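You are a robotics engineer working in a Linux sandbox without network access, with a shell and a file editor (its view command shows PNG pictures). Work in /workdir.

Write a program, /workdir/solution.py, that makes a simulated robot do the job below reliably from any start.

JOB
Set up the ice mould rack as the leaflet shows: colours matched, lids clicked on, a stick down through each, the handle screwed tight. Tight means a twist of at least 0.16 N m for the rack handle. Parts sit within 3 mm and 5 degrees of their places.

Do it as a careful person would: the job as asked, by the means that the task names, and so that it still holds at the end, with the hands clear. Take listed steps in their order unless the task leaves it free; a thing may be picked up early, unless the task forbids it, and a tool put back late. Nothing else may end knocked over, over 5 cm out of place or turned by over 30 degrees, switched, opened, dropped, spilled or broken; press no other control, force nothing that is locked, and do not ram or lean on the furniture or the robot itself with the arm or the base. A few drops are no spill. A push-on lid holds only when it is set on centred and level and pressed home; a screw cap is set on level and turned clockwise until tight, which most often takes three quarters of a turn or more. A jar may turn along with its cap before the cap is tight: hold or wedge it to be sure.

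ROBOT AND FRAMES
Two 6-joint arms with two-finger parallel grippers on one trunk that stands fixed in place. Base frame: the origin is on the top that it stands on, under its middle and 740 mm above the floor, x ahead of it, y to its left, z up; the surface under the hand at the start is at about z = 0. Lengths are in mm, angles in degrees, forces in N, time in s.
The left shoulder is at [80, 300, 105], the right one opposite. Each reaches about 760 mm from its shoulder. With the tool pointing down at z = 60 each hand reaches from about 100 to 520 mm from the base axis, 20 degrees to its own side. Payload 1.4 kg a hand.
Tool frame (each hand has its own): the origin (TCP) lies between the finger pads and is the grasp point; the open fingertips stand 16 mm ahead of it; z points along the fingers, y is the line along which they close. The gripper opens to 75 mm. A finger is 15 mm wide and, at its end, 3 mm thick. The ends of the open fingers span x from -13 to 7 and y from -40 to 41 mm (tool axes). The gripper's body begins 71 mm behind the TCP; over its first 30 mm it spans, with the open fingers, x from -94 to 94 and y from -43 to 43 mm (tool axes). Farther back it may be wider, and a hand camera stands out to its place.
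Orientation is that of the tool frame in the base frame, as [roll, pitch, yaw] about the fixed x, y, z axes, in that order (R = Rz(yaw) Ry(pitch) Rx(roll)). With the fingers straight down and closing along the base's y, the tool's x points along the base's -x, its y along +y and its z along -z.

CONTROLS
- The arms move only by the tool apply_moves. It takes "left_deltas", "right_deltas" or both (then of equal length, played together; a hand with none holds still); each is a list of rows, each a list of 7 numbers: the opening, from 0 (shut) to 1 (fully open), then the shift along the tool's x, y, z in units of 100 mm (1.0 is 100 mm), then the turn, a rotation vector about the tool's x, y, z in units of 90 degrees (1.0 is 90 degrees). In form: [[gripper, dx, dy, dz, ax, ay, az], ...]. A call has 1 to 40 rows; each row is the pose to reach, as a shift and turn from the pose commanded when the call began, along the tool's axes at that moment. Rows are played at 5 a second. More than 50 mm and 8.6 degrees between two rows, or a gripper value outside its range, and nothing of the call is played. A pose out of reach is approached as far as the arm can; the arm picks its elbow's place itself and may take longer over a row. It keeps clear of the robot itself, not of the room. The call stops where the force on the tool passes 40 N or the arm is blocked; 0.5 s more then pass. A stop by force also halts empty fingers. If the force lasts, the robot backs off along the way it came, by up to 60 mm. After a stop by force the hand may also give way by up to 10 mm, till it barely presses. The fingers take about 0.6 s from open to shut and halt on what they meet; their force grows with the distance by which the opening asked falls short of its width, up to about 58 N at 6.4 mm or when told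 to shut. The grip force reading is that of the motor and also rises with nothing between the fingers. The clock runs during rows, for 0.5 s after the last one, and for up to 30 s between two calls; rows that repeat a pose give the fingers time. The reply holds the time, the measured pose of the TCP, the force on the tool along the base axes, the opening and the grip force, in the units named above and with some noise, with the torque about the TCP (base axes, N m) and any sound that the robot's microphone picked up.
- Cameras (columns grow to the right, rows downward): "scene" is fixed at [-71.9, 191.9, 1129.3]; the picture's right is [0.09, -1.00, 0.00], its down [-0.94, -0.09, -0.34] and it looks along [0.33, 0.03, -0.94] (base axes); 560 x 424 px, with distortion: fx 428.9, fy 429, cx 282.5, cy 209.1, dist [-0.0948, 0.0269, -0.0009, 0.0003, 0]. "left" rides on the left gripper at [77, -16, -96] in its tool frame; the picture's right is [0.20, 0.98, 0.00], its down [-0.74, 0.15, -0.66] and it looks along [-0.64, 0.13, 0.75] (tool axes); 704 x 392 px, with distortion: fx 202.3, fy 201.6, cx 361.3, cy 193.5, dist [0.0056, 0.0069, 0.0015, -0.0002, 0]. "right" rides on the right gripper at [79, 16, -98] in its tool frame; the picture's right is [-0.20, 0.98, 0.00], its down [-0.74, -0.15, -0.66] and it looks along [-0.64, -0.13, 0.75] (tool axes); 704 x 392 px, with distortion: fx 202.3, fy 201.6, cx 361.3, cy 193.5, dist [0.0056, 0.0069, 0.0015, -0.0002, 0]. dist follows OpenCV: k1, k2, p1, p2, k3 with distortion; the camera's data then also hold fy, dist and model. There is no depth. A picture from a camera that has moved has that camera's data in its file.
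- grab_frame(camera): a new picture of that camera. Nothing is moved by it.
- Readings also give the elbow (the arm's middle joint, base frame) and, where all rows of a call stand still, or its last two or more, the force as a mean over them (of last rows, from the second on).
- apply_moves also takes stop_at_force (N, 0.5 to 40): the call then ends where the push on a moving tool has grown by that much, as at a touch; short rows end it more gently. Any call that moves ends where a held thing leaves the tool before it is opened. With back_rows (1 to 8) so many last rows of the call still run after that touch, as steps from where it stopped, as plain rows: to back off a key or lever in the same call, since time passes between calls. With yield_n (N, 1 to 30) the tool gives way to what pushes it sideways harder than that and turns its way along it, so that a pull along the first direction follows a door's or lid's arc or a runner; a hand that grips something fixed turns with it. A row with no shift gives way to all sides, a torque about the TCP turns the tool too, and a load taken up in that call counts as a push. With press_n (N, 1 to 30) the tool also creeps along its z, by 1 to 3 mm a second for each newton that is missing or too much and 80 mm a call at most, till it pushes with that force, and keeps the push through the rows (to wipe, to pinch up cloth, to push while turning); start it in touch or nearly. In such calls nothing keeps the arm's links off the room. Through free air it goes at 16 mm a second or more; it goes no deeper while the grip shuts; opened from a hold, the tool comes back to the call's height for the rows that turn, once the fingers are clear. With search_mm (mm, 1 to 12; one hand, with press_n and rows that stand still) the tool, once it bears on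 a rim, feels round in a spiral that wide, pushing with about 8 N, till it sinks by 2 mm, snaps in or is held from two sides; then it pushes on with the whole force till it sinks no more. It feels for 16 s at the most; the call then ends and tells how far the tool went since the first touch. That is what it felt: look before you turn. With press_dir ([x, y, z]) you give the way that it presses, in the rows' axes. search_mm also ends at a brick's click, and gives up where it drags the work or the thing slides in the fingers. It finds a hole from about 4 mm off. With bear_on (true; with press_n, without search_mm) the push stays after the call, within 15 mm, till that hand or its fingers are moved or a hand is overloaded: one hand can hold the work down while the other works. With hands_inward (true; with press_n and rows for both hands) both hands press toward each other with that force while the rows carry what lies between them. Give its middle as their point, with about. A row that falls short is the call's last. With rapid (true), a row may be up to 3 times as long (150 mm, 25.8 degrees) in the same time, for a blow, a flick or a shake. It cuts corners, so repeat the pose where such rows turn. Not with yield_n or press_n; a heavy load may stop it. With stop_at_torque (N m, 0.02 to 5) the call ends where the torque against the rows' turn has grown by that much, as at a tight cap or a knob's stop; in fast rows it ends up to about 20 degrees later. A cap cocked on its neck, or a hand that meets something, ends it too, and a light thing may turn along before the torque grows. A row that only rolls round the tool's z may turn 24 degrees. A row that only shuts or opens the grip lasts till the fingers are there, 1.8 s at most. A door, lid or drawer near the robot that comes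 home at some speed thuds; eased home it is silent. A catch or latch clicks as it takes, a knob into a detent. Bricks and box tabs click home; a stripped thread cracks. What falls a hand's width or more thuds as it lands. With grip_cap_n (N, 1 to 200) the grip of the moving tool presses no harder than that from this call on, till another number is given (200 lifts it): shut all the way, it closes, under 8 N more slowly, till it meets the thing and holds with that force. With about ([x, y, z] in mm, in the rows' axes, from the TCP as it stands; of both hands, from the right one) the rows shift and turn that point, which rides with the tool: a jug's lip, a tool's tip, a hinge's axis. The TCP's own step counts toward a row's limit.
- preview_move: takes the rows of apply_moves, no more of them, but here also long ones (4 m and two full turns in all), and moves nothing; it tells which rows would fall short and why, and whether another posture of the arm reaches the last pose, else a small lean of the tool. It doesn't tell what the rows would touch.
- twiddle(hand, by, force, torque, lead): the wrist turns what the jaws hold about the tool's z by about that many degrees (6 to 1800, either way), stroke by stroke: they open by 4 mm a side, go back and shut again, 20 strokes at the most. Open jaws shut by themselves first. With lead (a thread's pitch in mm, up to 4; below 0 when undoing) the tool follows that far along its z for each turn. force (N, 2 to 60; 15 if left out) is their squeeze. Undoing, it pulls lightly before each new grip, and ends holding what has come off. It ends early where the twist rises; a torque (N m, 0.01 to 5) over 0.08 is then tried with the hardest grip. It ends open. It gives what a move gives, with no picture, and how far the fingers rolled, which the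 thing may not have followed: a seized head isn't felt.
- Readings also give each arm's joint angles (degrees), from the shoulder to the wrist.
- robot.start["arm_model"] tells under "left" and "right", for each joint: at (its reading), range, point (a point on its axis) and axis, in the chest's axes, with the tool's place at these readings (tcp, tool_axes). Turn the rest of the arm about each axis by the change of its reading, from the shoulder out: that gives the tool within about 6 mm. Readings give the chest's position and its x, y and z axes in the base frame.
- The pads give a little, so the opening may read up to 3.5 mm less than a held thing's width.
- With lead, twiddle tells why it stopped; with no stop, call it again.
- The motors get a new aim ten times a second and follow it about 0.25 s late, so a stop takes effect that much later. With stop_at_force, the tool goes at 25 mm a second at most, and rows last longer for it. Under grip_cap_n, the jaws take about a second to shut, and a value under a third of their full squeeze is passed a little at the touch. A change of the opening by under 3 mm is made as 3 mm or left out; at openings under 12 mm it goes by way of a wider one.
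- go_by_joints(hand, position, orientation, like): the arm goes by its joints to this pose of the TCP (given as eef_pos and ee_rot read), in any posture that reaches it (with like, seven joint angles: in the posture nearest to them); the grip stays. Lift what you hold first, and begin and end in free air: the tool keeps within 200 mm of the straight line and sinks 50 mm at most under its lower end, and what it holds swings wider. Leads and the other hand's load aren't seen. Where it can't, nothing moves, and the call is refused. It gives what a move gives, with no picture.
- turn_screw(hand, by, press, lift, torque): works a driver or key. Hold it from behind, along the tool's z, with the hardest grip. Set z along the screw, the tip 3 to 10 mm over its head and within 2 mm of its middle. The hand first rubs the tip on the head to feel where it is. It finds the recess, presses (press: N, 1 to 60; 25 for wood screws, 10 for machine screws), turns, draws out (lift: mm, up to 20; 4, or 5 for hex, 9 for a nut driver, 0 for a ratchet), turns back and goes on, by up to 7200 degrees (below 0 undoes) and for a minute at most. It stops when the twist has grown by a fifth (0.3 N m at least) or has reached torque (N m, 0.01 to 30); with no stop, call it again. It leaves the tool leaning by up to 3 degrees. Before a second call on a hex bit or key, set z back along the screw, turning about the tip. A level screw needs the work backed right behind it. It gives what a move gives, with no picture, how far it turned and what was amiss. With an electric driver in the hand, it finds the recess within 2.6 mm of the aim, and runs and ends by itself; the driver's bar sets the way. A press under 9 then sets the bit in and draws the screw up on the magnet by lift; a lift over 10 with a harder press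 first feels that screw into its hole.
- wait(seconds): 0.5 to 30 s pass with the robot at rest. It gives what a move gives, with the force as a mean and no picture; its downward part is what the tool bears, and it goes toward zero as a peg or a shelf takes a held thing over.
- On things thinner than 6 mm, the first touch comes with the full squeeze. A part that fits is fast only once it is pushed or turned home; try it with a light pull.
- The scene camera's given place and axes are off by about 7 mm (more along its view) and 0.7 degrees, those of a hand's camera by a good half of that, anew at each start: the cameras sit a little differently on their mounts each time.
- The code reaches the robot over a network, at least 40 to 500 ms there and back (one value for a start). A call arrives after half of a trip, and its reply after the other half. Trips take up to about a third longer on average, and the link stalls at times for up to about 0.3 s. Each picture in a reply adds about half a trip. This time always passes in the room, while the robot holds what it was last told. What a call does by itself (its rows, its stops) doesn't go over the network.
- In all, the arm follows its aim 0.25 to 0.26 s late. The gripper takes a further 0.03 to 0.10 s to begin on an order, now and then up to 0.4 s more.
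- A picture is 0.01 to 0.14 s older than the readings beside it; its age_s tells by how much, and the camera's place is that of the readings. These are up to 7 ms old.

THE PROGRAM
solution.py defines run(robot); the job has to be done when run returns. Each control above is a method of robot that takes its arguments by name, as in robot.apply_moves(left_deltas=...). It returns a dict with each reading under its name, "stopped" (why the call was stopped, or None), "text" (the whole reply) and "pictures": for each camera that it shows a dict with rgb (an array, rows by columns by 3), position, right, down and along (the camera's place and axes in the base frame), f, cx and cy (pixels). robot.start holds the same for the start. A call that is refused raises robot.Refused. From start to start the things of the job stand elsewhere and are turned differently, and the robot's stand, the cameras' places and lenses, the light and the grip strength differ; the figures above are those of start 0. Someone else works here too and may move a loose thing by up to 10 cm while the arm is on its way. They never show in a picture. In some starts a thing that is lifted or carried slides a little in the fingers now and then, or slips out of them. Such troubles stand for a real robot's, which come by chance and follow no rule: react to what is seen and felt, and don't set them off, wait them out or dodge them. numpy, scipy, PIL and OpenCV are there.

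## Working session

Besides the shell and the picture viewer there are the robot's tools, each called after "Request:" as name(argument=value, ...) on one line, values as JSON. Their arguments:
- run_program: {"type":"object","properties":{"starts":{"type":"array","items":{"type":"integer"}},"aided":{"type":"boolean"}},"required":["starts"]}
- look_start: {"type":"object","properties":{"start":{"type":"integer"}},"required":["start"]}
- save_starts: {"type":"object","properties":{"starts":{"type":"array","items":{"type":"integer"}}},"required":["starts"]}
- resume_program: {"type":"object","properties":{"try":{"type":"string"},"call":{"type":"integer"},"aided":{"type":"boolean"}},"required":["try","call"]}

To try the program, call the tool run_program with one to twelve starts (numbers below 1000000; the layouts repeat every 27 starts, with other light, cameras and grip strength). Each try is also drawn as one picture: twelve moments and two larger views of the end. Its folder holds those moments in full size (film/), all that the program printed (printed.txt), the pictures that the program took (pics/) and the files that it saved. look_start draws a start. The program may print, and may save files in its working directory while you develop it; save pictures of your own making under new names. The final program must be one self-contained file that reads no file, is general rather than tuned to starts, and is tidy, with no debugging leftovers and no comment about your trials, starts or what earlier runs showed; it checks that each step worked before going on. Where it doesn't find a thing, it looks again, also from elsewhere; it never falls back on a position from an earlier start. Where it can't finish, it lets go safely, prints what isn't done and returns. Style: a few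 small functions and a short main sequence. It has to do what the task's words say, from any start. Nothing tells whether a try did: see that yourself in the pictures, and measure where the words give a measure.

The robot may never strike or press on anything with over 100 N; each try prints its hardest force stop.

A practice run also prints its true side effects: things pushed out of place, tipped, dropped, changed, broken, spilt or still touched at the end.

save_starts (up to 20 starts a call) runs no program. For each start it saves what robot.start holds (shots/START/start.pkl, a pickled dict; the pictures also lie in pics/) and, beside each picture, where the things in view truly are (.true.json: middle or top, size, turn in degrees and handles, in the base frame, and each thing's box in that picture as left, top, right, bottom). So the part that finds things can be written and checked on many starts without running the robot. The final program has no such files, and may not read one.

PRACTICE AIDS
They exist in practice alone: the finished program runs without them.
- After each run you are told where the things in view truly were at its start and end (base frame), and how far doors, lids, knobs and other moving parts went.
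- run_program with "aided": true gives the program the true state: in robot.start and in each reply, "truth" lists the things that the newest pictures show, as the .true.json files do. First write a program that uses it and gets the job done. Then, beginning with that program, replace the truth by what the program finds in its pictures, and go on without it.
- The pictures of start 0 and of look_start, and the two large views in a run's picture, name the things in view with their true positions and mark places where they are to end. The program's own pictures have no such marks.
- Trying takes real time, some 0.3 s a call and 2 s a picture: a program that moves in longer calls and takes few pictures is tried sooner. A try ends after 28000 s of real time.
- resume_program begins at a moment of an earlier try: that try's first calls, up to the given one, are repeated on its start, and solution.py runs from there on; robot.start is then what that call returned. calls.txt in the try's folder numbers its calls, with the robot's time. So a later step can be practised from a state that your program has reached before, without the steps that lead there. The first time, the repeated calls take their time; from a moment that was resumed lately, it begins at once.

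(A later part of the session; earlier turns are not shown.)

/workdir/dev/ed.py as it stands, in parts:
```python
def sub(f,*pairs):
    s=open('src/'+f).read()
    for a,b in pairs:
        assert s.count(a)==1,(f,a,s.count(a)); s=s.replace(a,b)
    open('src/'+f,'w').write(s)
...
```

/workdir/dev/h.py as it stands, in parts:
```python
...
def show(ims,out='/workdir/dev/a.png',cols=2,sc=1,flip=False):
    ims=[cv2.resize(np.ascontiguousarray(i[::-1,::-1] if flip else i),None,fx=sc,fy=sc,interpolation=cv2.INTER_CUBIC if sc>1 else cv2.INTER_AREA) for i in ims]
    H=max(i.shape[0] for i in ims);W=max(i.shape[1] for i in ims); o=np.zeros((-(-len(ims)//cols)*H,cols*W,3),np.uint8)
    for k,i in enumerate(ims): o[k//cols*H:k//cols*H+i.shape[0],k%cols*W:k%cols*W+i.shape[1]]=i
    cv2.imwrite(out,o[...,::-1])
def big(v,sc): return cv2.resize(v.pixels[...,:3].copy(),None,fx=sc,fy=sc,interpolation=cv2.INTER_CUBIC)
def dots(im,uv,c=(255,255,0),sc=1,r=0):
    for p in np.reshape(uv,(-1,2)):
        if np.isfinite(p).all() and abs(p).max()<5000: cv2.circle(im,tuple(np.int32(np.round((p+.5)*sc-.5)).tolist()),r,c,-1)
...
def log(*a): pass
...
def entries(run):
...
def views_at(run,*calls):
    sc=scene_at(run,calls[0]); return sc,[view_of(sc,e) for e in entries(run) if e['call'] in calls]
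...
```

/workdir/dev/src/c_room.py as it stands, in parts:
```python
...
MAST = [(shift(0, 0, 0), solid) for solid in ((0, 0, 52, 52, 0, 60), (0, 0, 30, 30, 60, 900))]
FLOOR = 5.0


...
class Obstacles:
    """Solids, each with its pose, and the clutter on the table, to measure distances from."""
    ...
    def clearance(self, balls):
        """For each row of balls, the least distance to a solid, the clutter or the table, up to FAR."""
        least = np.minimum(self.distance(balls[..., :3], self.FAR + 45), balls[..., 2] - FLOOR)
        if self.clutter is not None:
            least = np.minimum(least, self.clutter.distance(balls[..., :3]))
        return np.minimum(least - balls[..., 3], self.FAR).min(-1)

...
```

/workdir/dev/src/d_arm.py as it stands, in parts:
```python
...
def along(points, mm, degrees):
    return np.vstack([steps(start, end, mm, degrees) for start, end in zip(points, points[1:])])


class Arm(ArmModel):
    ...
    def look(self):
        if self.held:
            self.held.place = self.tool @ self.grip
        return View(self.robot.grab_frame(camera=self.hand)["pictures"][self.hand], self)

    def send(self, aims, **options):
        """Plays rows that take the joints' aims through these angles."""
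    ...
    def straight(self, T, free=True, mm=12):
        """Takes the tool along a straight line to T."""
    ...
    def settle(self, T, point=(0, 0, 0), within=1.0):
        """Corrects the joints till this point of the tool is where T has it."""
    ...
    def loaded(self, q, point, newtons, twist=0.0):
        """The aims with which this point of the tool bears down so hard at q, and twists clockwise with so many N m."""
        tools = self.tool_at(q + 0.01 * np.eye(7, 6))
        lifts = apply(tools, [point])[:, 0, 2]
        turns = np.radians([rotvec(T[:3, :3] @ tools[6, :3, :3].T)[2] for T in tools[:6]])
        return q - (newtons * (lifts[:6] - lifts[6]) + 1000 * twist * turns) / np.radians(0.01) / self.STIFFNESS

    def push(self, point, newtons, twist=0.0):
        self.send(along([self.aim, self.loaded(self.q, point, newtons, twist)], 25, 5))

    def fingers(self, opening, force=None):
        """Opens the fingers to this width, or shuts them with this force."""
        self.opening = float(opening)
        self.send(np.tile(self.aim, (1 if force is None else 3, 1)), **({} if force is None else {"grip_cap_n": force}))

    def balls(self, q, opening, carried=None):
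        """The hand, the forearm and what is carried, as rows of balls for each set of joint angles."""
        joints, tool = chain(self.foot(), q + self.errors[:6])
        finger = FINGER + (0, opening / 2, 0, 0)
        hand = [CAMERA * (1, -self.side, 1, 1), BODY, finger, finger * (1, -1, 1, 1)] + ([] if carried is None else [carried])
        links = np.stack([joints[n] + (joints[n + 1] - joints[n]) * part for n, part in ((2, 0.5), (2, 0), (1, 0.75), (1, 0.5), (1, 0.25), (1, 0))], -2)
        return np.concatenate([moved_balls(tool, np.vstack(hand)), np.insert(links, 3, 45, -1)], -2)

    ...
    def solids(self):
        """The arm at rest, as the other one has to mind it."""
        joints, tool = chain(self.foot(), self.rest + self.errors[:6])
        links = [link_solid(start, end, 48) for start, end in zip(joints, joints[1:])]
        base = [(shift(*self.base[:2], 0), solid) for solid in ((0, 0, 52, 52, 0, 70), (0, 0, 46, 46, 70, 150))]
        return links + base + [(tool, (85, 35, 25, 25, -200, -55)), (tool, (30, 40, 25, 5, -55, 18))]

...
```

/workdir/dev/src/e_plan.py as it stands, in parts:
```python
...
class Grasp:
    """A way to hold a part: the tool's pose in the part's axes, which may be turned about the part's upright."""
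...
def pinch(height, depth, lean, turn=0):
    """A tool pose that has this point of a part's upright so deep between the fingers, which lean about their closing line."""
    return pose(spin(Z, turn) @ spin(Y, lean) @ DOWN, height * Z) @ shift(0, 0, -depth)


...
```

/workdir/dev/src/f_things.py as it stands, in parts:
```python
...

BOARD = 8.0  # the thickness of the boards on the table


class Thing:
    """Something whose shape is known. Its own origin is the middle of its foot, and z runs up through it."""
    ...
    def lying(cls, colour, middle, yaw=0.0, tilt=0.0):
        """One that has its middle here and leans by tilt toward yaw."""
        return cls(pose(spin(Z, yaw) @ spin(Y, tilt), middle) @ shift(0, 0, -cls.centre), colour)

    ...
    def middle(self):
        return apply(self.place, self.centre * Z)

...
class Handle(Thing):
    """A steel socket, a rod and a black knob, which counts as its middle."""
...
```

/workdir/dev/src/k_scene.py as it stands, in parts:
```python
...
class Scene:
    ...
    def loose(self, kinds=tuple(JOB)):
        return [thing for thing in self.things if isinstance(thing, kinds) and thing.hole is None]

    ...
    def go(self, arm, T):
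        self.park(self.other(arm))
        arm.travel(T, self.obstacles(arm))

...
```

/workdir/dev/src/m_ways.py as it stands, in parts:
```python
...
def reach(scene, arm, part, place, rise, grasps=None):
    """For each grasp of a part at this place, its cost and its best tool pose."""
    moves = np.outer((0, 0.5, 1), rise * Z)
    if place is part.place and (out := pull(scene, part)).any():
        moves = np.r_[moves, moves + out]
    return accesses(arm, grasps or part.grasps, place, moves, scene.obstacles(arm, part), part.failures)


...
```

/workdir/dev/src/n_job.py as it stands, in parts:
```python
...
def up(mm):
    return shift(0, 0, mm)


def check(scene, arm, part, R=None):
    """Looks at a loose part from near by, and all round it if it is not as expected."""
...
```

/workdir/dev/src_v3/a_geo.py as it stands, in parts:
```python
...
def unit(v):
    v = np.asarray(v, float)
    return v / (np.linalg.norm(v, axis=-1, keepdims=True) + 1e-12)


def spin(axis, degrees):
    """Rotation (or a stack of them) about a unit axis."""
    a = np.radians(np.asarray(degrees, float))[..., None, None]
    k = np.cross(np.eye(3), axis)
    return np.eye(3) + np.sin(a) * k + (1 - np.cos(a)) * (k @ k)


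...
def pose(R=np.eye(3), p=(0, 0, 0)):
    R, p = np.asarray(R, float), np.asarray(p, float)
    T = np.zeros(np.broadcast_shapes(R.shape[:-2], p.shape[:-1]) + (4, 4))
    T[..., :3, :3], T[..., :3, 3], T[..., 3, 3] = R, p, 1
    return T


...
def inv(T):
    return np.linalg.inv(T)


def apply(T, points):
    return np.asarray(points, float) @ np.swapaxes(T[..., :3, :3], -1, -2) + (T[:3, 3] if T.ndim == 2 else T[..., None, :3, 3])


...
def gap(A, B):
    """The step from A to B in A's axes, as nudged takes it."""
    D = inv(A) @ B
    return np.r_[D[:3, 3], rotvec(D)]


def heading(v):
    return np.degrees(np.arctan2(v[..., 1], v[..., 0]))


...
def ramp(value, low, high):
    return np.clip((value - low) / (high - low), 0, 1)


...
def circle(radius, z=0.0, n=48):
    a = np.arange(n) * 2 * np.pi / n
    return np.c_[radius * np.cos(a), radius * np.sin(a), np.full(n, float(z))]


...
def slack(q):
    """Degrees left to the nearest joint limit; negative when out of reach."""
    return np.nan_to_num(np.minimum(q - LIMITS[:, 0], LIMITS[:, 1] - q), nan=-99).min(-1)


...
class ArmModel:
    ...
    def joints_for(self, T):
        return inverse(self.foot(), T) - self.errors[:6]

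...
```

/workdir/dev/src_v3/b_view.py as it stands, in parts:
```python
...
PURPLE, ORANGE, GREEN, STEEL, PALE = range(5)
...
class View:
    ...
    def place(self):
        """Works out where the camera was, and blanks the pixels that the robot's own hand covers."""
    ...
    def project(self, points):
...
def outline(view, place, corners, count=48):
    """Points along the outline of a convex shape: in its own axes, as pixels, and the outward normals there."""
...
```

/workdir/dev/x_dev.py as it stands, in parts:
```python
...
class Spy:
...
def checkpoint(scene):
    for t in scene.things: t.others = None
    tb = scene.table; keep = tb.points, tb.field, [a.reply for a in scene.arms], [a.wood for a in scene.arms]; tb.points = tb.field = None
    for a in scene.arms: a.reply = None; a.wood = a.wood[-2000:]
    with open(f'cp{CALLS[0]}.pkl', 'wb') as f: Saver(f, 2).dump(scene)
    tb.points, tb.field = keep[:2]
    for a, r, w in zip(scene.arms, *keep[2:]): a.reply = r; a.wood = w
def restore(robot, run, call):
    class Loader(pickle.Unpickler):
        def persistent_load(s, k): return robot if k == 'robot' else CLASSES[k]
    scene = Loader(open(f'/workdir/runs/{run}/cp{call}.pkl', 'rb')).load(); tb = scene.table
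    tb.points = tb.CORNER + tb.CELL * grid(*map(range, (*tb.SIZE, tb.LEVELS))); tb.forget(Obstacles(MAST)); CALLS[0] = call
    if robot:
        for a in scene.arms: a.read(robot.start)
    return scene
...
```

```bash
cd /workdir/dev; cat src/n_job.py; cat e13.py x_dev.py h.py b.sh v.sh ed.py
```

```text
# ---------------------------------------------------------------- taking a part

def up(mm):
    return shift(0, 0, mm)


def check(scene, arm, part, R=None):
    """Looks at a loose part from near by, and all round it if it is not as expected."""
    if R is None or isinstance(part, Stick):
        R = leaning(heading(part.middle - arm.base), 10)
    view = scene.look_at(arm, apply(part.place, part.focus * Z), R)
    part.score = scene.examine(part, [view])
    log('check', part, part.middle, part.tilt, part.score)
    if part.score > 0.5:
        part.checked = True
        if isinstance(part, Lid):
            part.orient(view)
        scene.table.forget(Obstacles(part.solids()))
    elif isinstance(part, Stick):
        scene.update_sticks(scene.look_round(arm, part.middle))
    else:
        scene.update_parts([view] + scene.look_round(arm, part.middle), [part.colour], part.middle)


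def pick(scene, arm, part, grasp):
    """Takes a part and lifts it."""
    tool = reach(scene, arm, part, part.place, part.rises[0], [grasp])[1][0]
    grip, part.checked, arm.opening = inv(tool) @ part.place, False, grasp.opening
    part.failures.append(tool)
    scene.go(arm, up(part.rises[0]) @ tool)
    old = part.place
    score = scene.examine(part, [arm.look()], np.minimum(part.freedom(), [4, 4, 1.5, 1.5, 1.5, 4]), (5, 3, 2))
    log('hover', part, gap(old, part.place), score)
    if score < 0.25:
        raise Trouble(f"the {part} is not where it was")
    tool, out = part.place @ inv(grip), pull(scene, part)
    arm.straight(up(8) @ tool)
    arm.settle(up(8) @ tool)
    arm.straight(up(-2 * isinstance(part, Lid)) @ tool, free=False)
    arm.fingers(0, part.squeeze)
    log('shut', arm.width, grasp.width, gap(arm.tool, tool), arm.force)
    if abs(arm.width - grasp.width + 1) > 3.5 or arm.width < 0.6:
        arm.fingers(grasp.opening)
        arm.straight(up(part.rises[0]) @ arm.tool)
        raise Trouble(f"the {part} was not caught")
    arm.held, arm.grip = part, nudged(np.eye(4), gap(arm.tool, tool) * (1, 0, not isinstance(part, Lid), 0, 1, 0)) @ grip
    part.failures.pop()
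    if out.any():
        arm.straight(shift(out + 3 * Z) @ tool, free=False)
    arm.straight(shift(out + part.rises[0] * Z) @ tool)


def feel_grip(scene, arm, view):
    """Corrects where the held part sits in the fingers."""
    old = arm.grip
    score = scene.examine(arm.held, [view], [3, 0.7, 2, 1, 3, 1], (8, 5, 3, 2), view.tool)
    arm.grip = inv(view.tool) @ arm.held.place
    log('in hand', gap(np.eye(4), arm.grip @ inv(old)), score)


def let_go(arm, place):
    part, arm.held = arm.held, None
    part.place = place
    arm.push(arm.grip[:3, 3], 0)
    arm.fingers(min(arm.width + 17, 75))
    arm.straight(up(part.rises[0]) @ arm.tool)


def set_down(scene, arm, tool):
    """Sets the held part on the table."""
    part = arm.held
    scene.go(arm, up(part.rises[0]) @ tool)
    arm.straight(up(6) @ tool)
    arm.settle(up(6) @ tool)
    arm.straight(up(-2) @ tool, free=False)
    log('set down', part, (tool @ arm.grip)[:3, 3], gap(arm.tool, tool), arm.force)
    let_go(arm, tool @ arm.grip)


# ---------------------------------------------------------------- putting a part in the rack

def track_rack(scene, arm, view):
    """Corrects where the rack is, and looks round for it if it is not there."""
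    old = scene.rack.place
    score = scene.examine(scene.rack, [view])
    log('rack', gap(old, scene.rack.place), score)
    if score < 0.3:
        tops = [80 * (hole in scene.seated(Lid)) or 74 * (hole in scene.seated(Mould)) for hole in range(6)]
        views = scene.look_round(arm, scene.rack.middle)
        scene.move_rack(max((search_rack(view, tops) for view in views), key=lambda found: found[0])[1])
        scene.examine(scene.rack, views)
        raise Trouble("the rack has been moved")


def aim_at(scene, arm, hole, tool):
    """Brings the held part over a hole, looks at what takes it, and gives the tool's pose for the part's release there."""
    part = arm.held
    scene.go(arm, up(part.rises[1]) @ tool)
    view = arm.look()
    turned = scene.rack.place[:3, :3].T @ (tool @ arm.grip)[:3, :3]
    old = scene.rack.place
    score = scene.examine(scene.rack, [view], [3, 3, 1, 0.01, 0.01, 0.7], (4, 3, 2))
    log('rack near', gap(old, scene.rack.place), score, 'held', part.agreement(view))
    goal = pose(scene.rack.place[:3, :3] @ turned, scene.rack.seat_for(part, hole, part.release)[:3, 3])
    if isinstance(part, (Lid, Stick)):
        under = scene.seated(Mould if isinstance(part, Lid) else Lid)[hole]
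        old = under.place
        score = scene.examine(under, [view], [1.5, 1.5, 0.5, 0.3, 0.3, 0.01], (3, 2))
        log('under', gap(old, under.place)[:3], apply(under.place, under.height * Z)[:2] - goal[:2, 3], score)
        goal[:2, 3] = apply(under.place, under.height * Z)[:2]
    return goal @ inv(arm.grip)


def lower(arm, tool, start, end):
    """Lines the held part up so high over its release, lowers it to another height, and tells how far it stays above that."""
    foot = arm.grip[:3, 3]
    arm.straight(up(start) @ tool)
    arm.settle(up(start) @ tool, foot)
    first = apply(arm.tool, foot) - apply(tool, foot)
    arm.straight(up(end) @ tool, free=False, mm=7)
    log('lowered', first, apply(arm.tool, foot) - apply(tool, foot), arm.force)
    return apply(arm.tool, foot)[2] - apply(tool, foot)[2] - end


def put_mould(arm, tool):
    return lower(arm, tool, 48, 0) < 6


def put_lid(arm, tool):
    """Sets a lid on its mould and presses it till it clicks."""
    foot, arm.heard = arm.grip[:3, 3], ""
    if lower(arm, tool, 11, -2) < 5.5:
        for newtons in range(8, 39, 6):
            if "snap" in arm.heard or arm.force[2] > 33:
                break
            arm.push(foot, newtons)
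            log('press', newtons, apply(arm.tool, foot) - apply(tool, foot), arm.force)
    return "snap" in arm.heard


def put_stick(arm, tool):
    """Feeds a stick into its slot, trying beside the first spot if the tip lands on the lid."""
    for aside in (0, 2.5, -2.5):
        aim = shift(aside * tool[:3, 1]) @ tool
        if lower(arm, aim, 32, 16) < 5:
            arm.straight(aim, free=False)
            log('fed', gap(arm.tool, aim), arm.force)
            return np.linalg.norm(gap(arm.tool, aim)[:3]) < 8
    return False


def deliver(scene, arm, wanted):
    """Puts the held part in the rack, or on the table for another grip."""
    part = arm.held
    hole, tool = destination(scene, arm, wanted)
    if hole is not None:
        view = scene.look_at(arm, (scene.rack.middle + scene.rack.seat_for(part, hole, 48)[:3, 3]) / 2, tool[:3, :3], 140)
        track_rack(scene, arm, view)
    else:
        view = arm.look()
    feel_grip(scene, arm, view)
    hole, tool = destination(scene, arm, hole)
    log('deliver', part, hole, arm.joints_for(tool))
    if hole is None:
        return set_down(scene, arm, tool)
    tool = aim_at(scene, arm, hole, tool)
    if not {Mould: put_mould, Lid: put_lid, Stick: put_stick, Handle: put_handle}[type(part)](arm, tool):
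        arm.straight(up(part.rises[1]) @ tool)
        raise Trouble(f"the {part} did not go in")
    let_go(arm, up(part.seat - part.release) @ tool @ arm.grip)
    part.hole = hole
    old = part.place
    score = scene.examine(part, [scene.look_at(arm, apply(part.place, part.height * Z), arm.tool[:3, :3])], [1.5, 1.5, 2, 1, 1, 0.01])
    log('PLACED', part, hole, gap(old, part.place), score)


# ---------------------------------------------------------------- the job

def look_again(scene):
    """Looks over all the table for the parts that are missing."""
    views = [view for arm in scene.workers for view in sweep(scene, arm, np.random.default_rng().uniform(-15, 15))]
    scene.update_parts(views, (PURPLE, ORANGE, GREEN, STEEL))


def advance(scene):
    """Takes one step toward having the parts that are due in the rack, after taking out a handle that lies in it."""
    wanted = [part for part in scene.loose(Handle) if pull(scene, part).any()] or [part for part in scene.loose(scene.due()) if scene.free_holes(part)]
    sure = [part for part in wanted if part.score > SURE or part.checked]
    doubtful = sorted((part for part in wanted if part not in sure), key=lambda part: -part.score)
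    way = choose(scene, sure) if sure else None
    if way is None and doubtful:
        return check(scene, scene.nearest_arm(doubtful[0].middle), doubtful[0])
    if way is None:
        look_again(scene)
        raise Trouble("no way " + ' '.join(f'{p} {p.middle}' for p in sure))
    part, arm, grasp, hole = way
    log('choose', part, part.middle, part.tilt, arm.hand, part.grasps.index(grasp), hole)
    if not part.checked:
        arm.opening = grasp.opening
        return check(scene, arm, part, reach(scene, arm, part, part.place, part.rises[0], [grasp])[1][0][:3, :3])
    pick(scene, arm, part, grasp)
    deliver(scene, arm, hole)


def recover(scene):
    """Makes sure of what the hands hold after something has gone wrong."""
    for arm in scene.workers:
        if arm.held:
            width = arm.width
            arm.fingers(0, arm.held.squeeze)
            log('recover', width, arm.width)
            if arm.width < 0.6:
                part, arm.held = arm.held, None
                scene.things.remove(part)
                spot = arm.tool[:3, 3]
                log('LOST', part, spot)
                scene.update_parts(scene.look_round(arm, spot), [part.colour], spot)


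def assemble(scene):
    """Puts all the parts in the rack, in the leaflet's order."""
    troubles = 0
    for _ in range(200):
        if scene.due() is None or troubles > 4:
            break
        checkpoint(scene)
        done = len([thing for thing in scene.things if thing.hole is not None])
        try:
            holding = [arm for arm in scene.workers if arm.held]
            deliver(scene, holding[0], None) if holding else advance(scene)
        except Trouble as trouble:
            log('TROUBLE', trouble)
            troubles += 1
            with suppress(Trouble):
                recover(scene)
        troubles *= done == len([thing for thing in scene.things if thing.hole is not None])
def put_handle(arm, tool):
    foot = arm.grip[:3, 3]
    h = lower(arm, tool, 10, -8); arm.look()
    arm.push(foot, 5); log('pushed', apply(arm.tool, foot) - apply(tool, foot), arm.force)
    if apply(arm.tool, foot)[2] - apply(tool, foot)[2] > 4.5: return False
    axis = shift(apply(arm.tool, foot)); T0 = arm.tool
    for a in range(15, 121, 15):
        q = arm.joints_for(axis @ pose(spin(Z, -a)) @ inv(axis) @ T0)
        if slack(q) < 2: break
        arm.send(along([arm.aim, arm.loaded(q + np.clip(8 * (q - arm.q), -arm.PLAY, arm.PLAY), foot, 4)], 20, 5))
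        log('turn', a, apply(arm.tool, foot) - apply(tool, foot), arm.force, np.array(arm.reply[arm.hand + '_ft_torque']) * 100, rotvec(arm.tool[:3, :3] @ T0[:3, :3].T))
    arm.look(); tool[:] = arm.tool
    return True
def run(robot):
    scene = Scene(Spy(robot))
    try:
        survey(scene); brief(scene); log('leaflet', apply(inv(scene.rack.place), scene.fixed[-1][0][:3, 3]))
        for k in (Mould, Lid, Stick): del JOB[k]
        assemble(scene); checkpoint(scene)
        log('ALL DONE' if scene.due() is None else 'GAVE UP')
    except Exception: log(traceback.format_exc())
    checkpoint(scene)


# ---- development hooks
import pickle, time, os, traceback, io
OUT = open('out.txt', 'w')
np.set_printoptions(precision=1, suppress=True, linewidth=220)
VIEWS = []
CALLS = [0]; T0 = time.time(); CLOCK = [0]
def log(*a): print(f'[{CALLS[0]} {CLOCK[0]:.0f} {time.process_time():.0f}]', *[f'{x:.2f}' if isinstance(x, (float, np.floating)) else x for x in a], file=OUT, flush=True)
class Spy:
    def __init__(s, robot): s.robot = robot; s.start = robot.start; s.Refused = robot.Refused
    def __getattr__(s, name):
        f = getattr(s.robot, name)
        def call(**kw):
            o = f(**kw); CALLS[0] += 1; CLOCK[0] = o.get('clock', CLOCK[0])
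            extra = [l for l in o['text'].split('\n') if l and not l.startswith(('left_', 'right_', 'clock', 'chest')) and 'joints allow' not in l]
            if name != 'grab_frame' and (extra or o.get('stopped')): log('   >>', name, o.get('stopped'), ' | '.join(extra)[:400])
            return o
        return call
_look = Arm.look
def look(self):
    v = _look(self); v.call = CALLS[0]
    e = dict(hand=self.hand, call=CALLS[0], q=v.q, width=v.width, focal=v.focal, centre=v.centre, dist=v.dist, errors=self.errors.copy(),
             held=None if self.held is None else (type(self.held).__name__, self.held.colour, self.grip.copy()))
    with open('views.pkl', 'ab') as f: pickle.dump(e, f)
    return v
Arm.look = look
CLASSES = dict(Arm=Arm, Scene=Scene, Table=Table, Mould=Mould, Lid=Lid, Stick=Stick, Handle=Handle, Rack=Rack, Holder=Holder, Obstacles=Obstacles)
class Saver(pickle.Pickler):
    def persistent_id(s, o):
        if isinstance(o, Spy): return 'robot'
        if isinstance(o, type) and o.__name__ in CLASSES: return o.__name__
def checkpoint(scene):
    for t in scene.things: t.others = None
    tb = scene.table; keep = tb.points, tb.field, [a.reply for a in scene.arms], [a.wood for a in scene.arms]; tb.points = tb.field = None
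    for a in scene.arms: a.reply = None; a.wood = a.wood[-2000:]
    with open(f'cp{CALLS[0]}.pkl', 'wb') as f: Saver(f, 2).dump(scene)
    tb.points, tb.field = keep[:2]
    for a, r, w in zip(scene.arms, *keep[2:]): a.reply = r; a.wood = w
def restore(robot, run, call):
    class Loader(pickle.Unpickler):
        def persistent_load(s, k): return robot if k == 'robot' else CLASSES[k]
    scene = Loader(open(f'/workdir/runs/{run}/cp{call}.pkl', 'rb')).load(); tb = scene.table
    tb.points = tb.CORNER + tb.CELL * grid(*map(range, (*tb.SIZE, tb.LEVELS))); tb.forget(Obstacles(MAST)); CALLS[0] = call
    if robot:
        for a in scene.arms: a.read(robot.start)
    return scene
def brief(scene):
    for a in scene.workers: log(a.hand, a.errors)
    log('rack', scene.rack.place[:2, 3], heading(scene.rack.place[:3, 0]), 'holder', scene.holder.place[:2, 3], heading(scene.holder.place[:3, 0]))
    log(' | '.join(f'{p} {p.middle.round().astype(int)} t{p.tilt:.0f} {p.score:.2f}' for p in scene.loose((Mould, Lid, Handle))))
"""offline harness"""
import pickle,sys,glob,json,time,os
for f in sorted(glob.glob('/workdir/dev/src/[a-w]_*.py')): exec(compile(open(f).read(),f,'exec'))
np.set_printoptions(precision=2,suppress=True,linewidth=200)
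def read_pose(o,h):
    r,p,y=o[h+'_ee_rot']; return pose(spin(Z,y)@spin(Y,p)@spin(X,r),o[h+'_eef_pos'])
def load(run):
    d=pickle.load(open(f'/workdir/runs/{run}/log.pkl','rb')); st=d['start']; arms={}
    for h in ('left','right'):
        a=ArmModel([60,300 if h=='left' else -300,105],read_pose(st,h),inv(read_pose(st,h))@camera_pose(st['pictures'][h])); a.hand=h; a.wood=np.ones(1); arms[h]=a
    views=[]
    for e in d['log']:
        a=arms[e['cam']]; a.q=inverse(a.base,e['T']); a.width=e['grip']; v=View(e['pic'],a); v.tag=e['tag']; v.e=e; views.append(v)
    return st,arms,views
def show(ims,out='/workdir/dev/a.png',cols=2,sc=1,flip=False):
    ims=[cv2.resize(np.ascontiguousarray(i[::-1,::-1] if flip else i),None,fx=sc,fy=sc,interpolation=cv2.INTER_CUBIC if sc>1 else cv2.INTER_AREA) for i in ims]
    H=max(i.shape[0] for i in ims);W=max(i.shape[1] for i in ims); o=np.zeros((-(-len(ims)//cols)*H,cols*W,3),np.uint8)
    for k,i in enumerate(ims): o[k//cols*H:k//cols*H+i.shape[0],k%cols*W:k%cols*W+i.shape[1]]=i
    cv2.imwrite(out,o[...,::-1])
def big(v,sc): return cv2.resize(v.pixels[...,:3].copy(),None,fx=sc,fy=sc,interpolation=cv2.INTER_CUBIC)
def dots(im,uv,c=(255,255,0),sc=1,r=0):
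    for p in np.reshape(uv,(-1,2)):
        if np.isfinite(p).all() and abs(p).max()<5000: cv2.circle(im,tuple(np.int32(np.round((p+.5)*sc-.5)).tolist()),r,c,-1)
RUNS7=[f'007_start{s}' for s in (1,2,3,6,8,11,14,15,16,17,21,24)]
def truth(s):
    out={}
    for f in glob.glob(f'/workdir/shots/{s}/pics/*.true.json'):
        for t in json.load(open(f))['things']: out[(t['name'],tuple(t['centre']))]=t
    return list(out.values())
def loaded(run):
    st,arms,V=load(run); E,rack=pickle.load(open(f'/workdir/runs/{run}/cal.pkl','rb'))
    for h,a in arms.items(): a.errors=E[h]
    for v in V: v.place()
    return st,arms,V,rack
def state(run):
    d=pickle.load(open(f'/workdir/runs/{run}/state.pkl','rb')); arms={}
    for h in ('left','right'):
        a=Arm.__new__(Arm); a.held=None; a.__dict__.update(d['arms'][h]); arms[h]=a
    files=[f for f in sorted(glob.glob(f'/workdir/runs/{run}/pics/*.png'),key=lambda f:int(os.path.basename(f).split('_')[0])) if 'scene' not in f and not os.path.basename(f).startswith('000')]
    files=files[len(files)-len(d['views']):]; V=[]
    for e,f in zip(d['views'],files):
        a=arms[e['hand']]; assert e['hand'] in f; q,w=a.q,a.width; a.q,a.width=e['q'],e['width']
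        v=View(dict(rgb=cv2.imread(f)[...,::-1].copy(),f=e['focal'][0],fy=e['focal'][1],cx=e['centre'][0],cy=e['centre'][1],dist=e['dist']),a); v.e=e; v.call=e['call']; V.append(v); a.q,a.width=q,w
    return d,arms,V
def log(*a): pass
import copy as _copy
def scene_at(run,call=None):
    cps=sorted(int(os.path.basename(f)[2:-4]) for f in glob.glob(f'/workdir/runs/{run}/cp*.pkl')); c=cps[-1] if call is None else max([cps[0]]+[k for k in cps if k<=call])
    class Loader(pickle.Unpickler):
        def persistent_load(s,k): return None if k=='robot' else globals()[k]
    sc=Loader(open(f'/workdir/runs/{run}/cp{c}.pkl','rb')).load(); tb=sc.table
    tb.points=tb.CORNER+tb.CELL*grid(*map(range,(*tb.SIZE,tb.LEVELS))); tb.forget(Obstacles(MAST)); return sc
def entries(run):
    out=[]
    with open(f'/workdir/runs/{run}/views.pkl','rb') as f:
        while True:
            try: out.append(pickle.load(f))
            except EOFError: break
    files=[f for f in sorted(glob.glob(f'/workdir/runs/{run}/pics/*.png'),key=lambda f:int(os.path.basename(f).split('_')[0])) if 'scene' not in f and not os.path.basename(f).startswith('000')]
    files=files[len(files)-len(out):]
    for e,f in zip(out,files): assert e['hand'] in f; e['file']=f
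    return out
def view_of(sc,e):
    a=sc.arms[e['hand']=='right']; q,w=a.q,a.width; a.q,a.width=e['q'],e['width']
    v=View(dict(rgb=cv2.imread(e['file'])[...,::-1].copy(),f=e['focal'][0],fy=e['focal'][1],cx=e['centre'][0],cy=e['centre'][1],dist=e['dist']),a); v.e=e; v.call=e['call']; a.q,a.width=q,w
    if e['held']: v.part=globals()[e['held'][0]](v.tool@e['held'][2],e['held'][1]); v.grip=e['held'][2]
    else: v.part=None
    return v
def views_at(run,*calls):
    sc=scene_at(run,calls[0]); return sc,[view_of(sc,e) for e in entries(run) if e['call'] in calls]
def overlay(v,things,sc=3,box=None,marks=True):
    im=big(v,sc)
    for t in things:
        for m,step in t.edges(v,t.place,3):
            if not len(m): continue
            hid=t.hidden(v,apply(t.place,m[:,:3])); dots(im,v.project(apply(t.place,m[~hid,:3])),(0,255,255),sc,1)
            if marks: dots(im,m[(step>9)&~hid,3:5],(255,0,0),sc,1)
    if box is not None:
        c=np.nan_to_num(v.project(box[0]),nan=200); w,h=box[1:]; x=int(np.clip(c[0]-w/2,0,704-w)); y=int(np.clip(c[1]-h/2,0,392-h)); im=im[y*sc:(y+h)*sc,x*sc:(x+w)*sc]
    return im
#!/bin/bash
cd /workdir; cat dev/src/[a-w]_*.py dev/x_dev.py dev/$1.py > solution.py; python3 -m py_compile solution.py
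#!/bin/bash
# v.sh run from to [grep]: log lines between call numbers
awk -v a=$2 -v b=$3 '{c=substr($1,2)+0; if ($1!~/^\[/ || (c>=a && c<=b)) print}' /workdir/runs/$1/out.txt | grep -E "${4:-.}" | sed -E 's/^\[([0-9]+) [0-9]+ [0-9]+\]/\1/; s/  +/ /g; s/\[ /[/g' | cut -c1-${W:-170}
def sub(f,*pairs):
    s=open('src/'+f).read()
    for a,b in pairs:
        assert s.count(a)==1,(f,a,s.count(a)); s=s.replace(a,b)
    open('src/'+f,'w').write(s)
def cut(f,a,b,new):
    s=open('src/'+f).read(); i=s.index(a); j=s.index(b,i) if b else len(s); open('src/'+f,'w').write(s[:i]+new+s[j:])
```

```bash
cd /workdir/dev; cat > /tmp/e.py <<'E'
from ed import *
sub('c_room.py',('FLOOR = 5.0\n','BOARD = 8.0  # the thickness of the boards on the table\n'),
 ('balls[..., 2] - FLOOR)','balls[..., 2] - np.minimum(2 * balls[..., 3] - 3, BOARD))'))
sub('f_things.py',('BOARD = 8.0  # the thickness of the boards on the table\n\n\n',''))
E
PYTHONPATH=. python3 /tmp/e.py; grep -n FLOOR src/*; ls ../runs/019_start8 ../runs/019_start0 | head -40; ./v.sh 019_start8 70 110 | head -30; sed -n 76,80p ../runs/019_start8/calls.txt | cut -c1-200
```

```text
../runs/019_start0:
calls.txt
cp100.pkl
cp78.pkl
cp81.pkl
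cp83.pkl
cp85.pkl
cp97.pkl
cp98.pkl
cp99.pkl
film
film.png
out.txt
pics
printed.txt
solution.py
views.pkl

../runs/019_start8:
calls.txt
cp124.pkl
cp127.pkl
cp170.pkl
cp173.pkl
cp216.pkl
cp219.pkl
cp262.pkl
cp265.pkl
cp308.pkl
cp78.pkl
cp81.pkl
film
film.png
out.txt
pics
printed.txt
solution.py
views.pkl
78 left [-0. -0. -0.4 1. -0.2 -0.1 -0. 0. 2.4 0.7 -0.3 3.3 -0. -0. -0.1]
78 right [0.3 0.6 0.3 -1.3 -0.9 -2.1 -0. -1.5 -1.1 -0.2 -0.6 1. 0. 0.1 -0.1]
78 rack [282.4 248.4] 3.20 holder [396. -17.] 90.00
78 orange lid [436 207 9] t2 0.97 | orange lid [102 110 12] t1 0.96 | orange mould [239 428 46] t1 0.96 | purple lid [323 -16 18] t2 0.96 | purple lid [184 -93 17] t8 0.9
78 leaflet [230.6 -32.7 -1.8]
78 choose handle [80.3 484.5 17.5] 87.09 left 13 None
81 check handle [79.1 488.7 3.8] 91.53 0.87
76 134.4 s grab_frame
77 136.4 s apply_moves
78 136.6 s grab_frame
79 159.9 s apply_moves
80 162.4 s apply_moves
```

```bash
cd /workdir/dev; cat > e14.py <<'E'
def run(robot):
    robot = Spy(robot); scene = restore(robot, '019_start8', 78)
    try:
        part = scene.loose(Handle)[0]; arm = scene.arms[0]
        def flat():
            part.place = Handle.lying(STEEL, np.r_[part.middle[:2], 15.3], heading(part.place[:3, 2]), 85).place
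        flat(); Handle.freedom = lambda s: [20, 20, 0.3, 0.5, 0.5, 12]
        grasps = [Grasp(pinch(105, 9, lean), (0, 90, 180, 270), 31, 50) for lean in (-90, 90)]
        costs, tools = reach(scene, arm, part, part.place, 30, grasps); log(costs, tools[:, :3, 2])
        grasp = grasps[costs.argmin()]; arm.opening = 50
        check(scene, arm, part, tools[costs.argmin()][:3, :3]); flat()
        tool = reach(scene, arm, part, part.place, 30, [grasp])[1][0]
        scene.go(arm, up(30) @ tool); arm.look()
        arm.straight(up(8) @ tool); arm.settle(up(8) @ tool); arm.straight(tool, free=False)
        checkpoint(scene)
        arm.fingers(0, 2); arm.fingers(0, 2); log('shut', arm.width, arm.reply['left_gripper_force']); arm.look()
        for z in (30, 60, 90, 120):
            arm.straight(up(z) @ tool, mm=6); log(z, arm.width, arm.reply['left_gripper_force']); arm.look()
        arm.fingers(0, 1); arm.look(); log(arm.width, arm.reply['left_gripper_force'])
        arm.fingers(0, 40); arm.look(); log(arm.width, arm.reply['left_gripper_force'])
    except Exception: log(traceback.format_exc())
    checkpoint(scene)
E
./b.sh e14; cat t45.py
```

```text
from h import *
ims=[]
for arg in sys.argv[1:]:
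    run,calls=arg.split(':'); run=run.replace('s','_start'); E=entries(run)
    for c in map(int,calls.split(',')):
        e=min(E,key=lambda e:abs(e['call']-c)); im=cv2.imread(e['file'])[...,::-1].copy(); cv2.putText(im,f"{run} {e['call']} {e['hand'][0]}",(5,18),0,0.6,(255,0,0),2); ims.append(im)
show(ims,cols=3 if len(ims)>4 else 2,sc=float(os.environ.get('SC',0.72 if len(ims)>4 else 1)))
```

Request:
resume_program(try="019_start8", call=78)

```text
start 8: the program ran to its end; ended at 167 s after 23 calls; force stops 0; side effects: ice handle is still touched; picture: runs/020_start8/film.png
truly, at the start (base frame, mm): ice mould rack middle [282.0, 248.0, 31.0], turned -87.0 degrees; purple ice mould middle [323.0, 515.0, 43.0], turned -90.0 degrees; lolly stick middle [395.0, 75.0, 65.0], turned -90.0 degrees; purple ice mould middle [342.0, 431.0, 43.0], turned 139.0 degrees; lolly stick middle [395.0, 39.0, 65.0], turned -90.0 degrees; orange ice mould middle [239.0, 427.0, 43.0], turned -28.0 degrees; lolly stick middle [395.0, 3.0, 65.0], turned -90.0 degrees; orange ice mould middle [473.0, 396.0, 34.0], turned 63.0 degrees; lolly stick middle [395.0, -33.0, 65.0], turned -90.0 degrees; green ice mould middle [512.0, 536.0, 35.0], turned -92.0 degrees; lolly stick middle [395.0, -69.0, 65.0], turned -90.0 degrees; green ice mould middle [136.0, 648.0, 35.0], turned 19.0 degrees; lolly stick middle [395.0, -105.0, 65.0], turned -90.0 degrees; purple mould lid middle [184.0, -91.0, 18.0], turned 18.0 degrees; purple mould lid middle [323.0, -15.0, 21.0], turned -90.0 degrees; orange mould lid middle [102.0, 110.0, 13.0], turned 8.0 degrees
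truly, at the end (base frame, mm): ice mould rack middle [282.0, 248.0, 31.0], turned -87.0 degrees; purple ice mould middle [323.0, 515.0, 43.0], turned -90.0 degrees; lolly stick middle [395.0, 75.0, 65.0], turned -90.0 degrees; purple ice mould middle [342.0, 431.0, 43.0], turned 139.0 degrees; lolly stick middle [395.0, 39.0, 65.0], turned -90.0 degrees; orange ice mould middle [239.0, 427.0, 43.0], turned -28.0 degrees; lolly stick middle [395.0, 3.0, 65.0], turned -90.0 degrees; orange ice mould middle [473.0, 396.0, 34.0], turned 63.0 degrees; lolly stick middle [395.0, -33.0, 65.0], turned -90.0 degrees; green ice mould middle [512.0, 536.0, 35.0], turned -92.0 degrees; lolly stick middle [395.0, -69.0, 65.0], turned -90.0 degrees; green ice mould middle [136.0, 648.0, 35.0], turned 19.0 degrees; lolly stick middle [395.0, -105.0, 65.0], turned -90.0 degrees; purple mould lid middle [184.0, -91.0, 18.0], turned 18.0 degrees; purple mould lid middle [323.0, -15.0, 21.0], turned -90.0 degrees; orange mould lid middle [102.0, 110.0, 13.0], turned 8.0 degrees
```

```bash
cd /workdir/dev; ./v.sh 020_start8 0 200; python3 - <<'E'
from h import *
E=entries('020_start8'); print([e['call'] for e in E])
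ims=[cv2.imread(e['file'])[...,::-1].copy() for e in E[1:]]
show(ims,cols=3,sc=0.7)
E
```

```text
78 [inf 0.7] [[-0. -0.1 -1. ]
 [-0. -0.1 -1. ]]
81 check handle [80.3 487.1 15.2] 85.63 0.80
88 shut 31.50 1.80
90 30 31.50 2.30
92 60 31.50 2.60
94 90 31.50 2.10
96 120 31.50 2.00
99 31.50 2.30
101 30.50 35.50
[81, 83, 89, 91, 93, 95, 97, 99, 101]
```

View /workdir/dev/a.png

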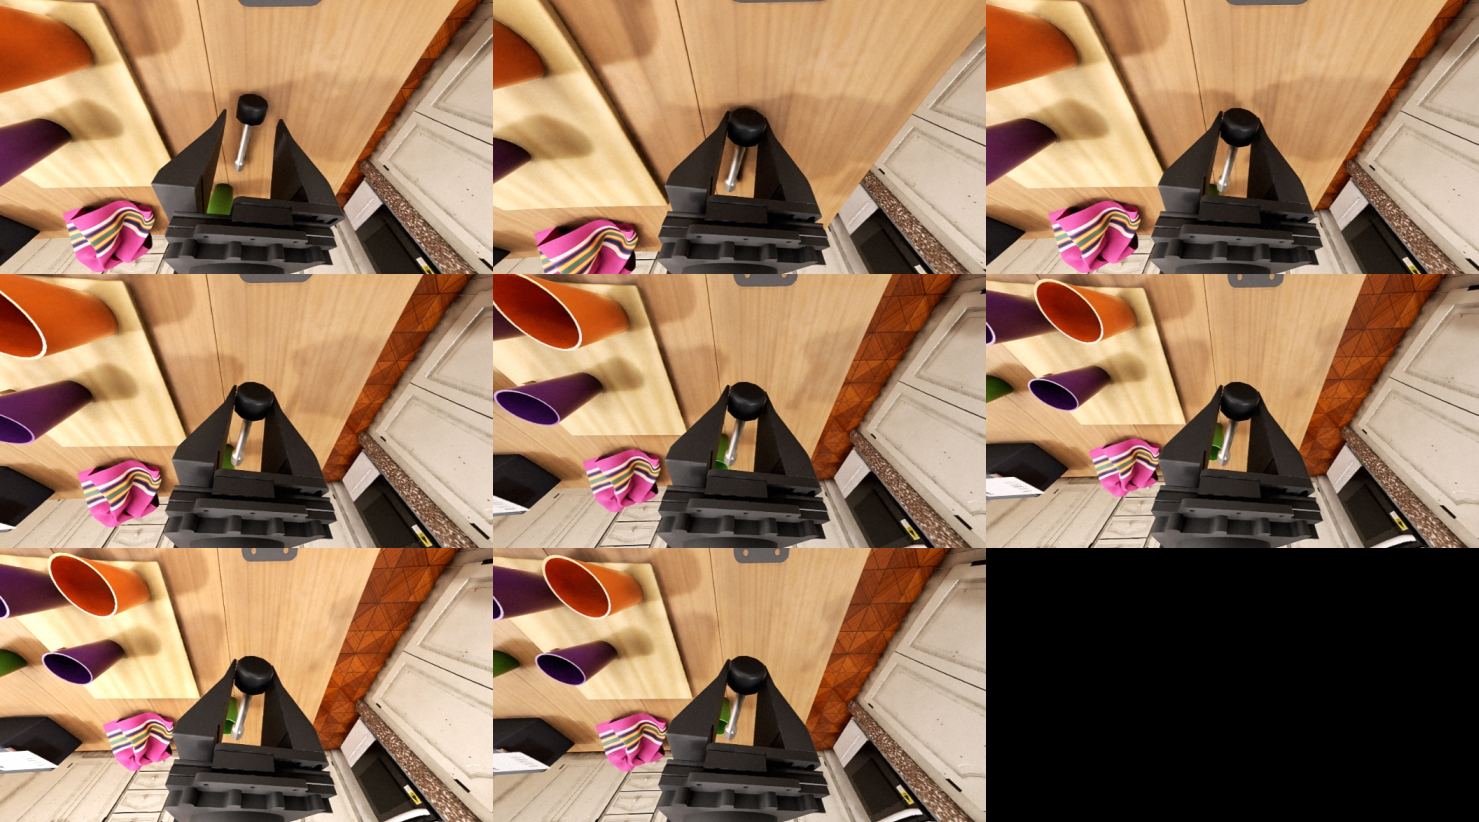

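```bash
cd /workdir/dev; ./v.sh 019_start6 100 160 | head -50; python3 - <<'E'
from h import *
for r in ('019_start6','019_start0','019_start1','019_start3','019_start14'):
    print(r,[(e['call'],int(round(np.degrees(np.arctan2(-e['held'][2][0,2],-e['held'][2][2,2]))))) for e in entries(r) if e['held']])
E
```

```text
101 check handle [224.1 319.2 14.4] 81.77 0.73
144 TROUBLE no way handle [224.1 319.2 14.4]
144 choose handle [228.1 313. 26.9] 87.21 left 8 6
147 check handle [224.3 312.2 18.4] 88.14 0.69
147 choose handle [224.3 312.2 18.4] 88.14 left 5 6
149 hover handle [1. -1.8 -4.6 -0.7 0.5 -0. ] 0.11
149 TROUBLE the handle is not where it was
149 choose handle [227.5 308.8 16.4] 88.71 left 20 6
151 check handle [226.1 315.6 20.1] 83.38 0.67
151 choose handle [226.1 315.6 20.1] 83.38 left 4 6
153 hover handle [0.3 2.7 -0.1 0.6 0.5 -0. ] 0.73
156 shut 29.80 31 [-0.3 1.6 -0.1 -0.2 -0.5 -0. ] [0.8 1.9 1.8]
159 rack [0.9 -0.2 0.1 -0. 0. 0.1] 0.93
159 in hand [2.1 0.2 -0.6 -1.1 1.5 1.4] 0.63
159 deliver handle 6 [-54.5 -2.8 110.1 25.6 -0.2 -3.3]
019_start6 [(92, 90), (159, 50), (161, 51), (169, 51), (175, 51)]
019_start0 [(96, 90)]
019_start1 [(87, -90), (117, 73), (119, 71), (125, 71)]
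019_start3 []
019_start14 [(89, 80), (91, 84), (96, 84), (101, 84), (103, 83), (108, 83), (113, 83)]
```

```bash
cd /workdir/dev; ./v.sh 019_start6 160 200 | head -30; python3 - <<'E'
from h import *
sc,V=views_at('019_start6',153,159,161,169,175)
ims=[]
for v in V[1:]:
    im=big(v,2)
    for p in v.part.pieces: dots(im,outline(v,v.part.place,p,60)[1],(0,255,255),2,1)
    dots(im,v.project(apply(sc.rack.place,circle(4,62,16))),(255,0,0),2,1)
    ims.append(im[:480,350:1100])
show(ims)
E
```

```text
161 rack near [-0.6 0.5 0.5 -0. 0. 0.6] 1.00 held 0.56
168 lowered [1. -0.8 10.2] [5.2 -5.8 -2.5] [0.6 -0.5 3.4]
170 pushed [6.6 -3.8 -3.2] [1. -0.3 4.5]
171 turn 15 [6.6 -4.6 -3.4] [-1.3 0.2 1.9] [-9. -6. 7.] [-0. -0.1 -14.7]
172 turn 30 [5.4 -4.8 -3.8] [-1.4 0.5 1.4] [3. -5. 6.] [0.2 -0. -29.8]
173 turn 45 [3.6 -5.5 -3.3] [-2.7 -0.8 1.2] [-6. -17. 3.] [0.3 0. -45.6]
174 turn 60 [1.9 -6. -3.3] [-5.5 2. -0.4] [-13. -13. 6.] [0.1 -0. -60.6]
180 PLACED handle 6 [0.5 -1.9 4.8 -0.6 0.5 0. ] 0.81
180 ALL DONE
```

View /workdir/dev/a.png

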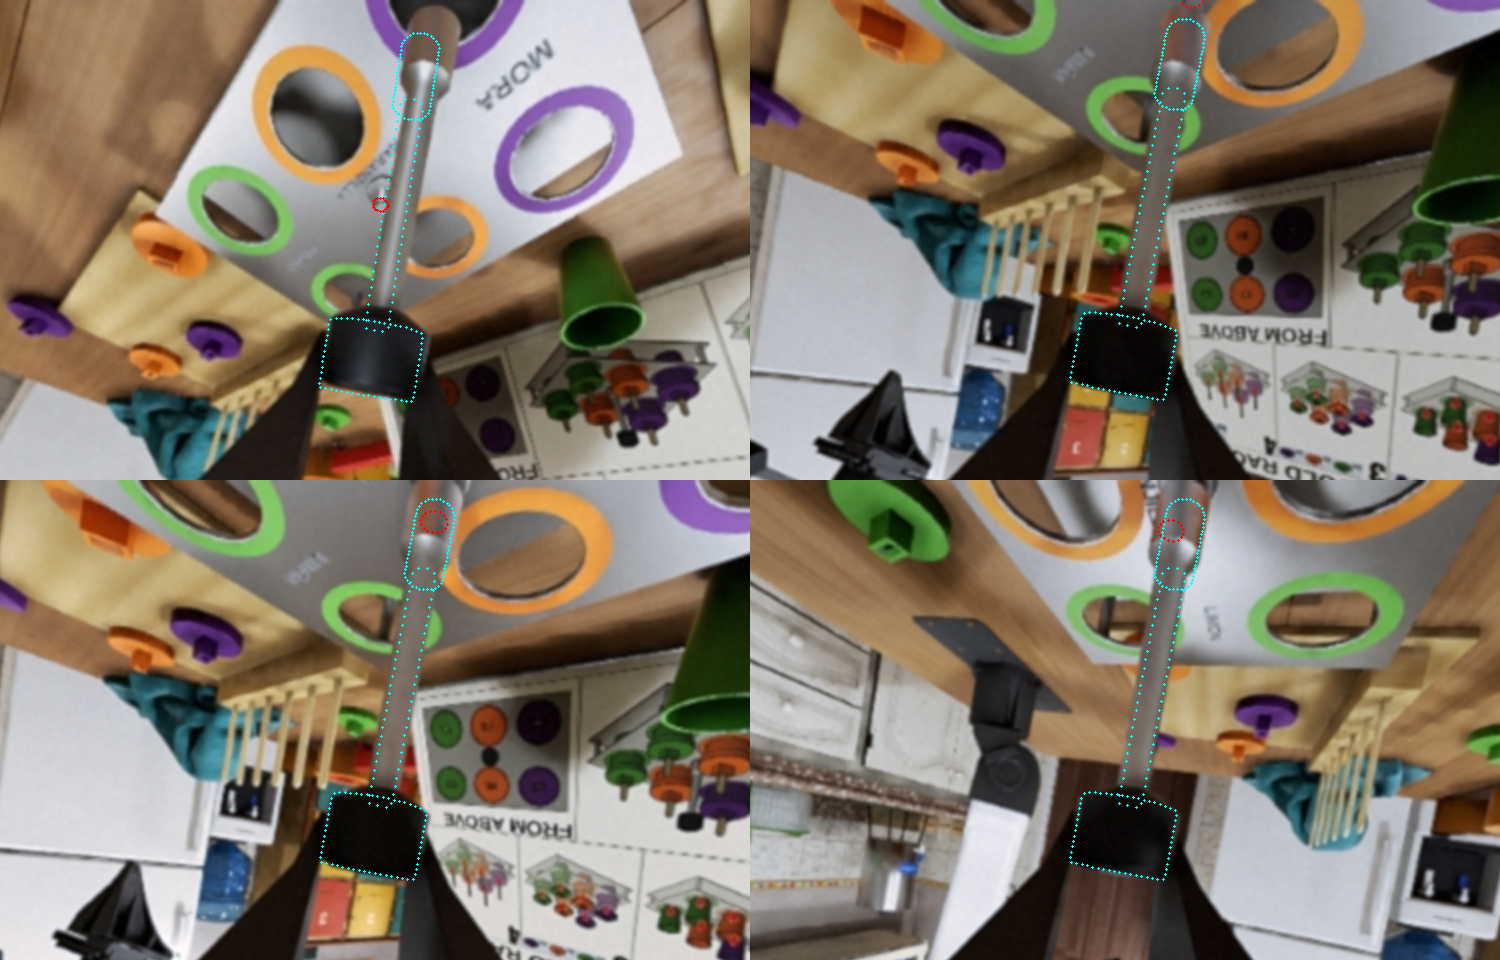

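```bash
cd /workdir/dev; tail -2 ../runs/020_start8/calls.txt; ls ../runs/020_start8; cat > e15.py <<'E'
def run(robot):
    robot = Spy(robot); scene = restore(robot, '020_start8', 101)
    try:
        part = scene.loose(Handle)[0]; arm = scene.arms[0]
        arm.held, arm.grip = part, inv(up(-120) @ arm.tool) @ part.place
        log(arm.grip)
        knob = apply(arm.grip, 105 * Z); toward = unit(arm.grip[:3, 2] * (1, 0, 1)); lean = np.degrees(np.arctan2(toward[0], -toward[2])); log(knob, lean)
        spots = scene.table.spots(Obstacles(scene.solids(part) + [s for a in scene.arms for s in a.solids()[3:5]]), 20)
        best = []
        obstacles = scene.obstacles(arm)
        for spot in spots:
            for yaw in range(0, 360, 15):
                for tilt in (0, 8, 16):
                    places = [pose(spin(Z, yaw) @ spin(Y, -np.sign(lean) * tilt * (1 - f)), spot + 1.5 * Z) for f in np.linspace(0, 1, 9)]
                    tools = np.array([P @ pinch(105, knob[2], lean * (1 - f)) for P, f in zip(places, np.linspace(0, 1, 9))])
                    q = arm.joints_for(np.r_[up(25) @ tools[:1], tools])
                    if slack(q).min() > 4:
                        room = arm.room(q, obstacles, 32).min()
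                        if room > 5: best.append((tilt / 8 + ramp(room, 20, 5) + abs(q[:, 4]).max() / 40, spot, yaw, tilt, room, q, tools))
        best.sort(key=lambda b: b[0]); log(len(best), [b[:5] for b in best[:3]])
        *_, q, tools = best[0]; log(q, inv(tools[0]) @ pose(p=best[0][1]))
        scene.go(arm, up(25) @ tools[0]); arm.look()
        arm.straight(up(4) @ tools[0]); arm.settle(up(4) @ tools[0], arm.grip[:3, 3]); arm.straight(up(-2) @ tools[0], free=False)
        arm.fingers(0, 5); log('down', gap(arm.tool, tools[0]), arm.force, arm.width)
        for n in range(1, 10):
            arm.send(along([arm.aim, arm.loaded(q[n], knob, 6)], 20, 5))
            log(n, apply(arm.tool, knob) - apply(tools[n - 1], knob), gap(arm.tool, tools[n - 1])[3:], arm.force, arm.width)
            if n % 2: arm.look()
        arm.fingers(0, 40); arm.push(knob, 0); arm.straight(up(30) @ arm.tool); arm.look()
    except Exception: log(traceback.format_exc())
    checkpoint(scene)
E
./b.sh e15
```

```text
100 166.7 s apply_moves
101 166.8 s grab_frame
calls.txt
cp101.pkl
cp86.pkl
film
film.png
out.txt
pics
printed.txt
solution.py
views.pkl
```

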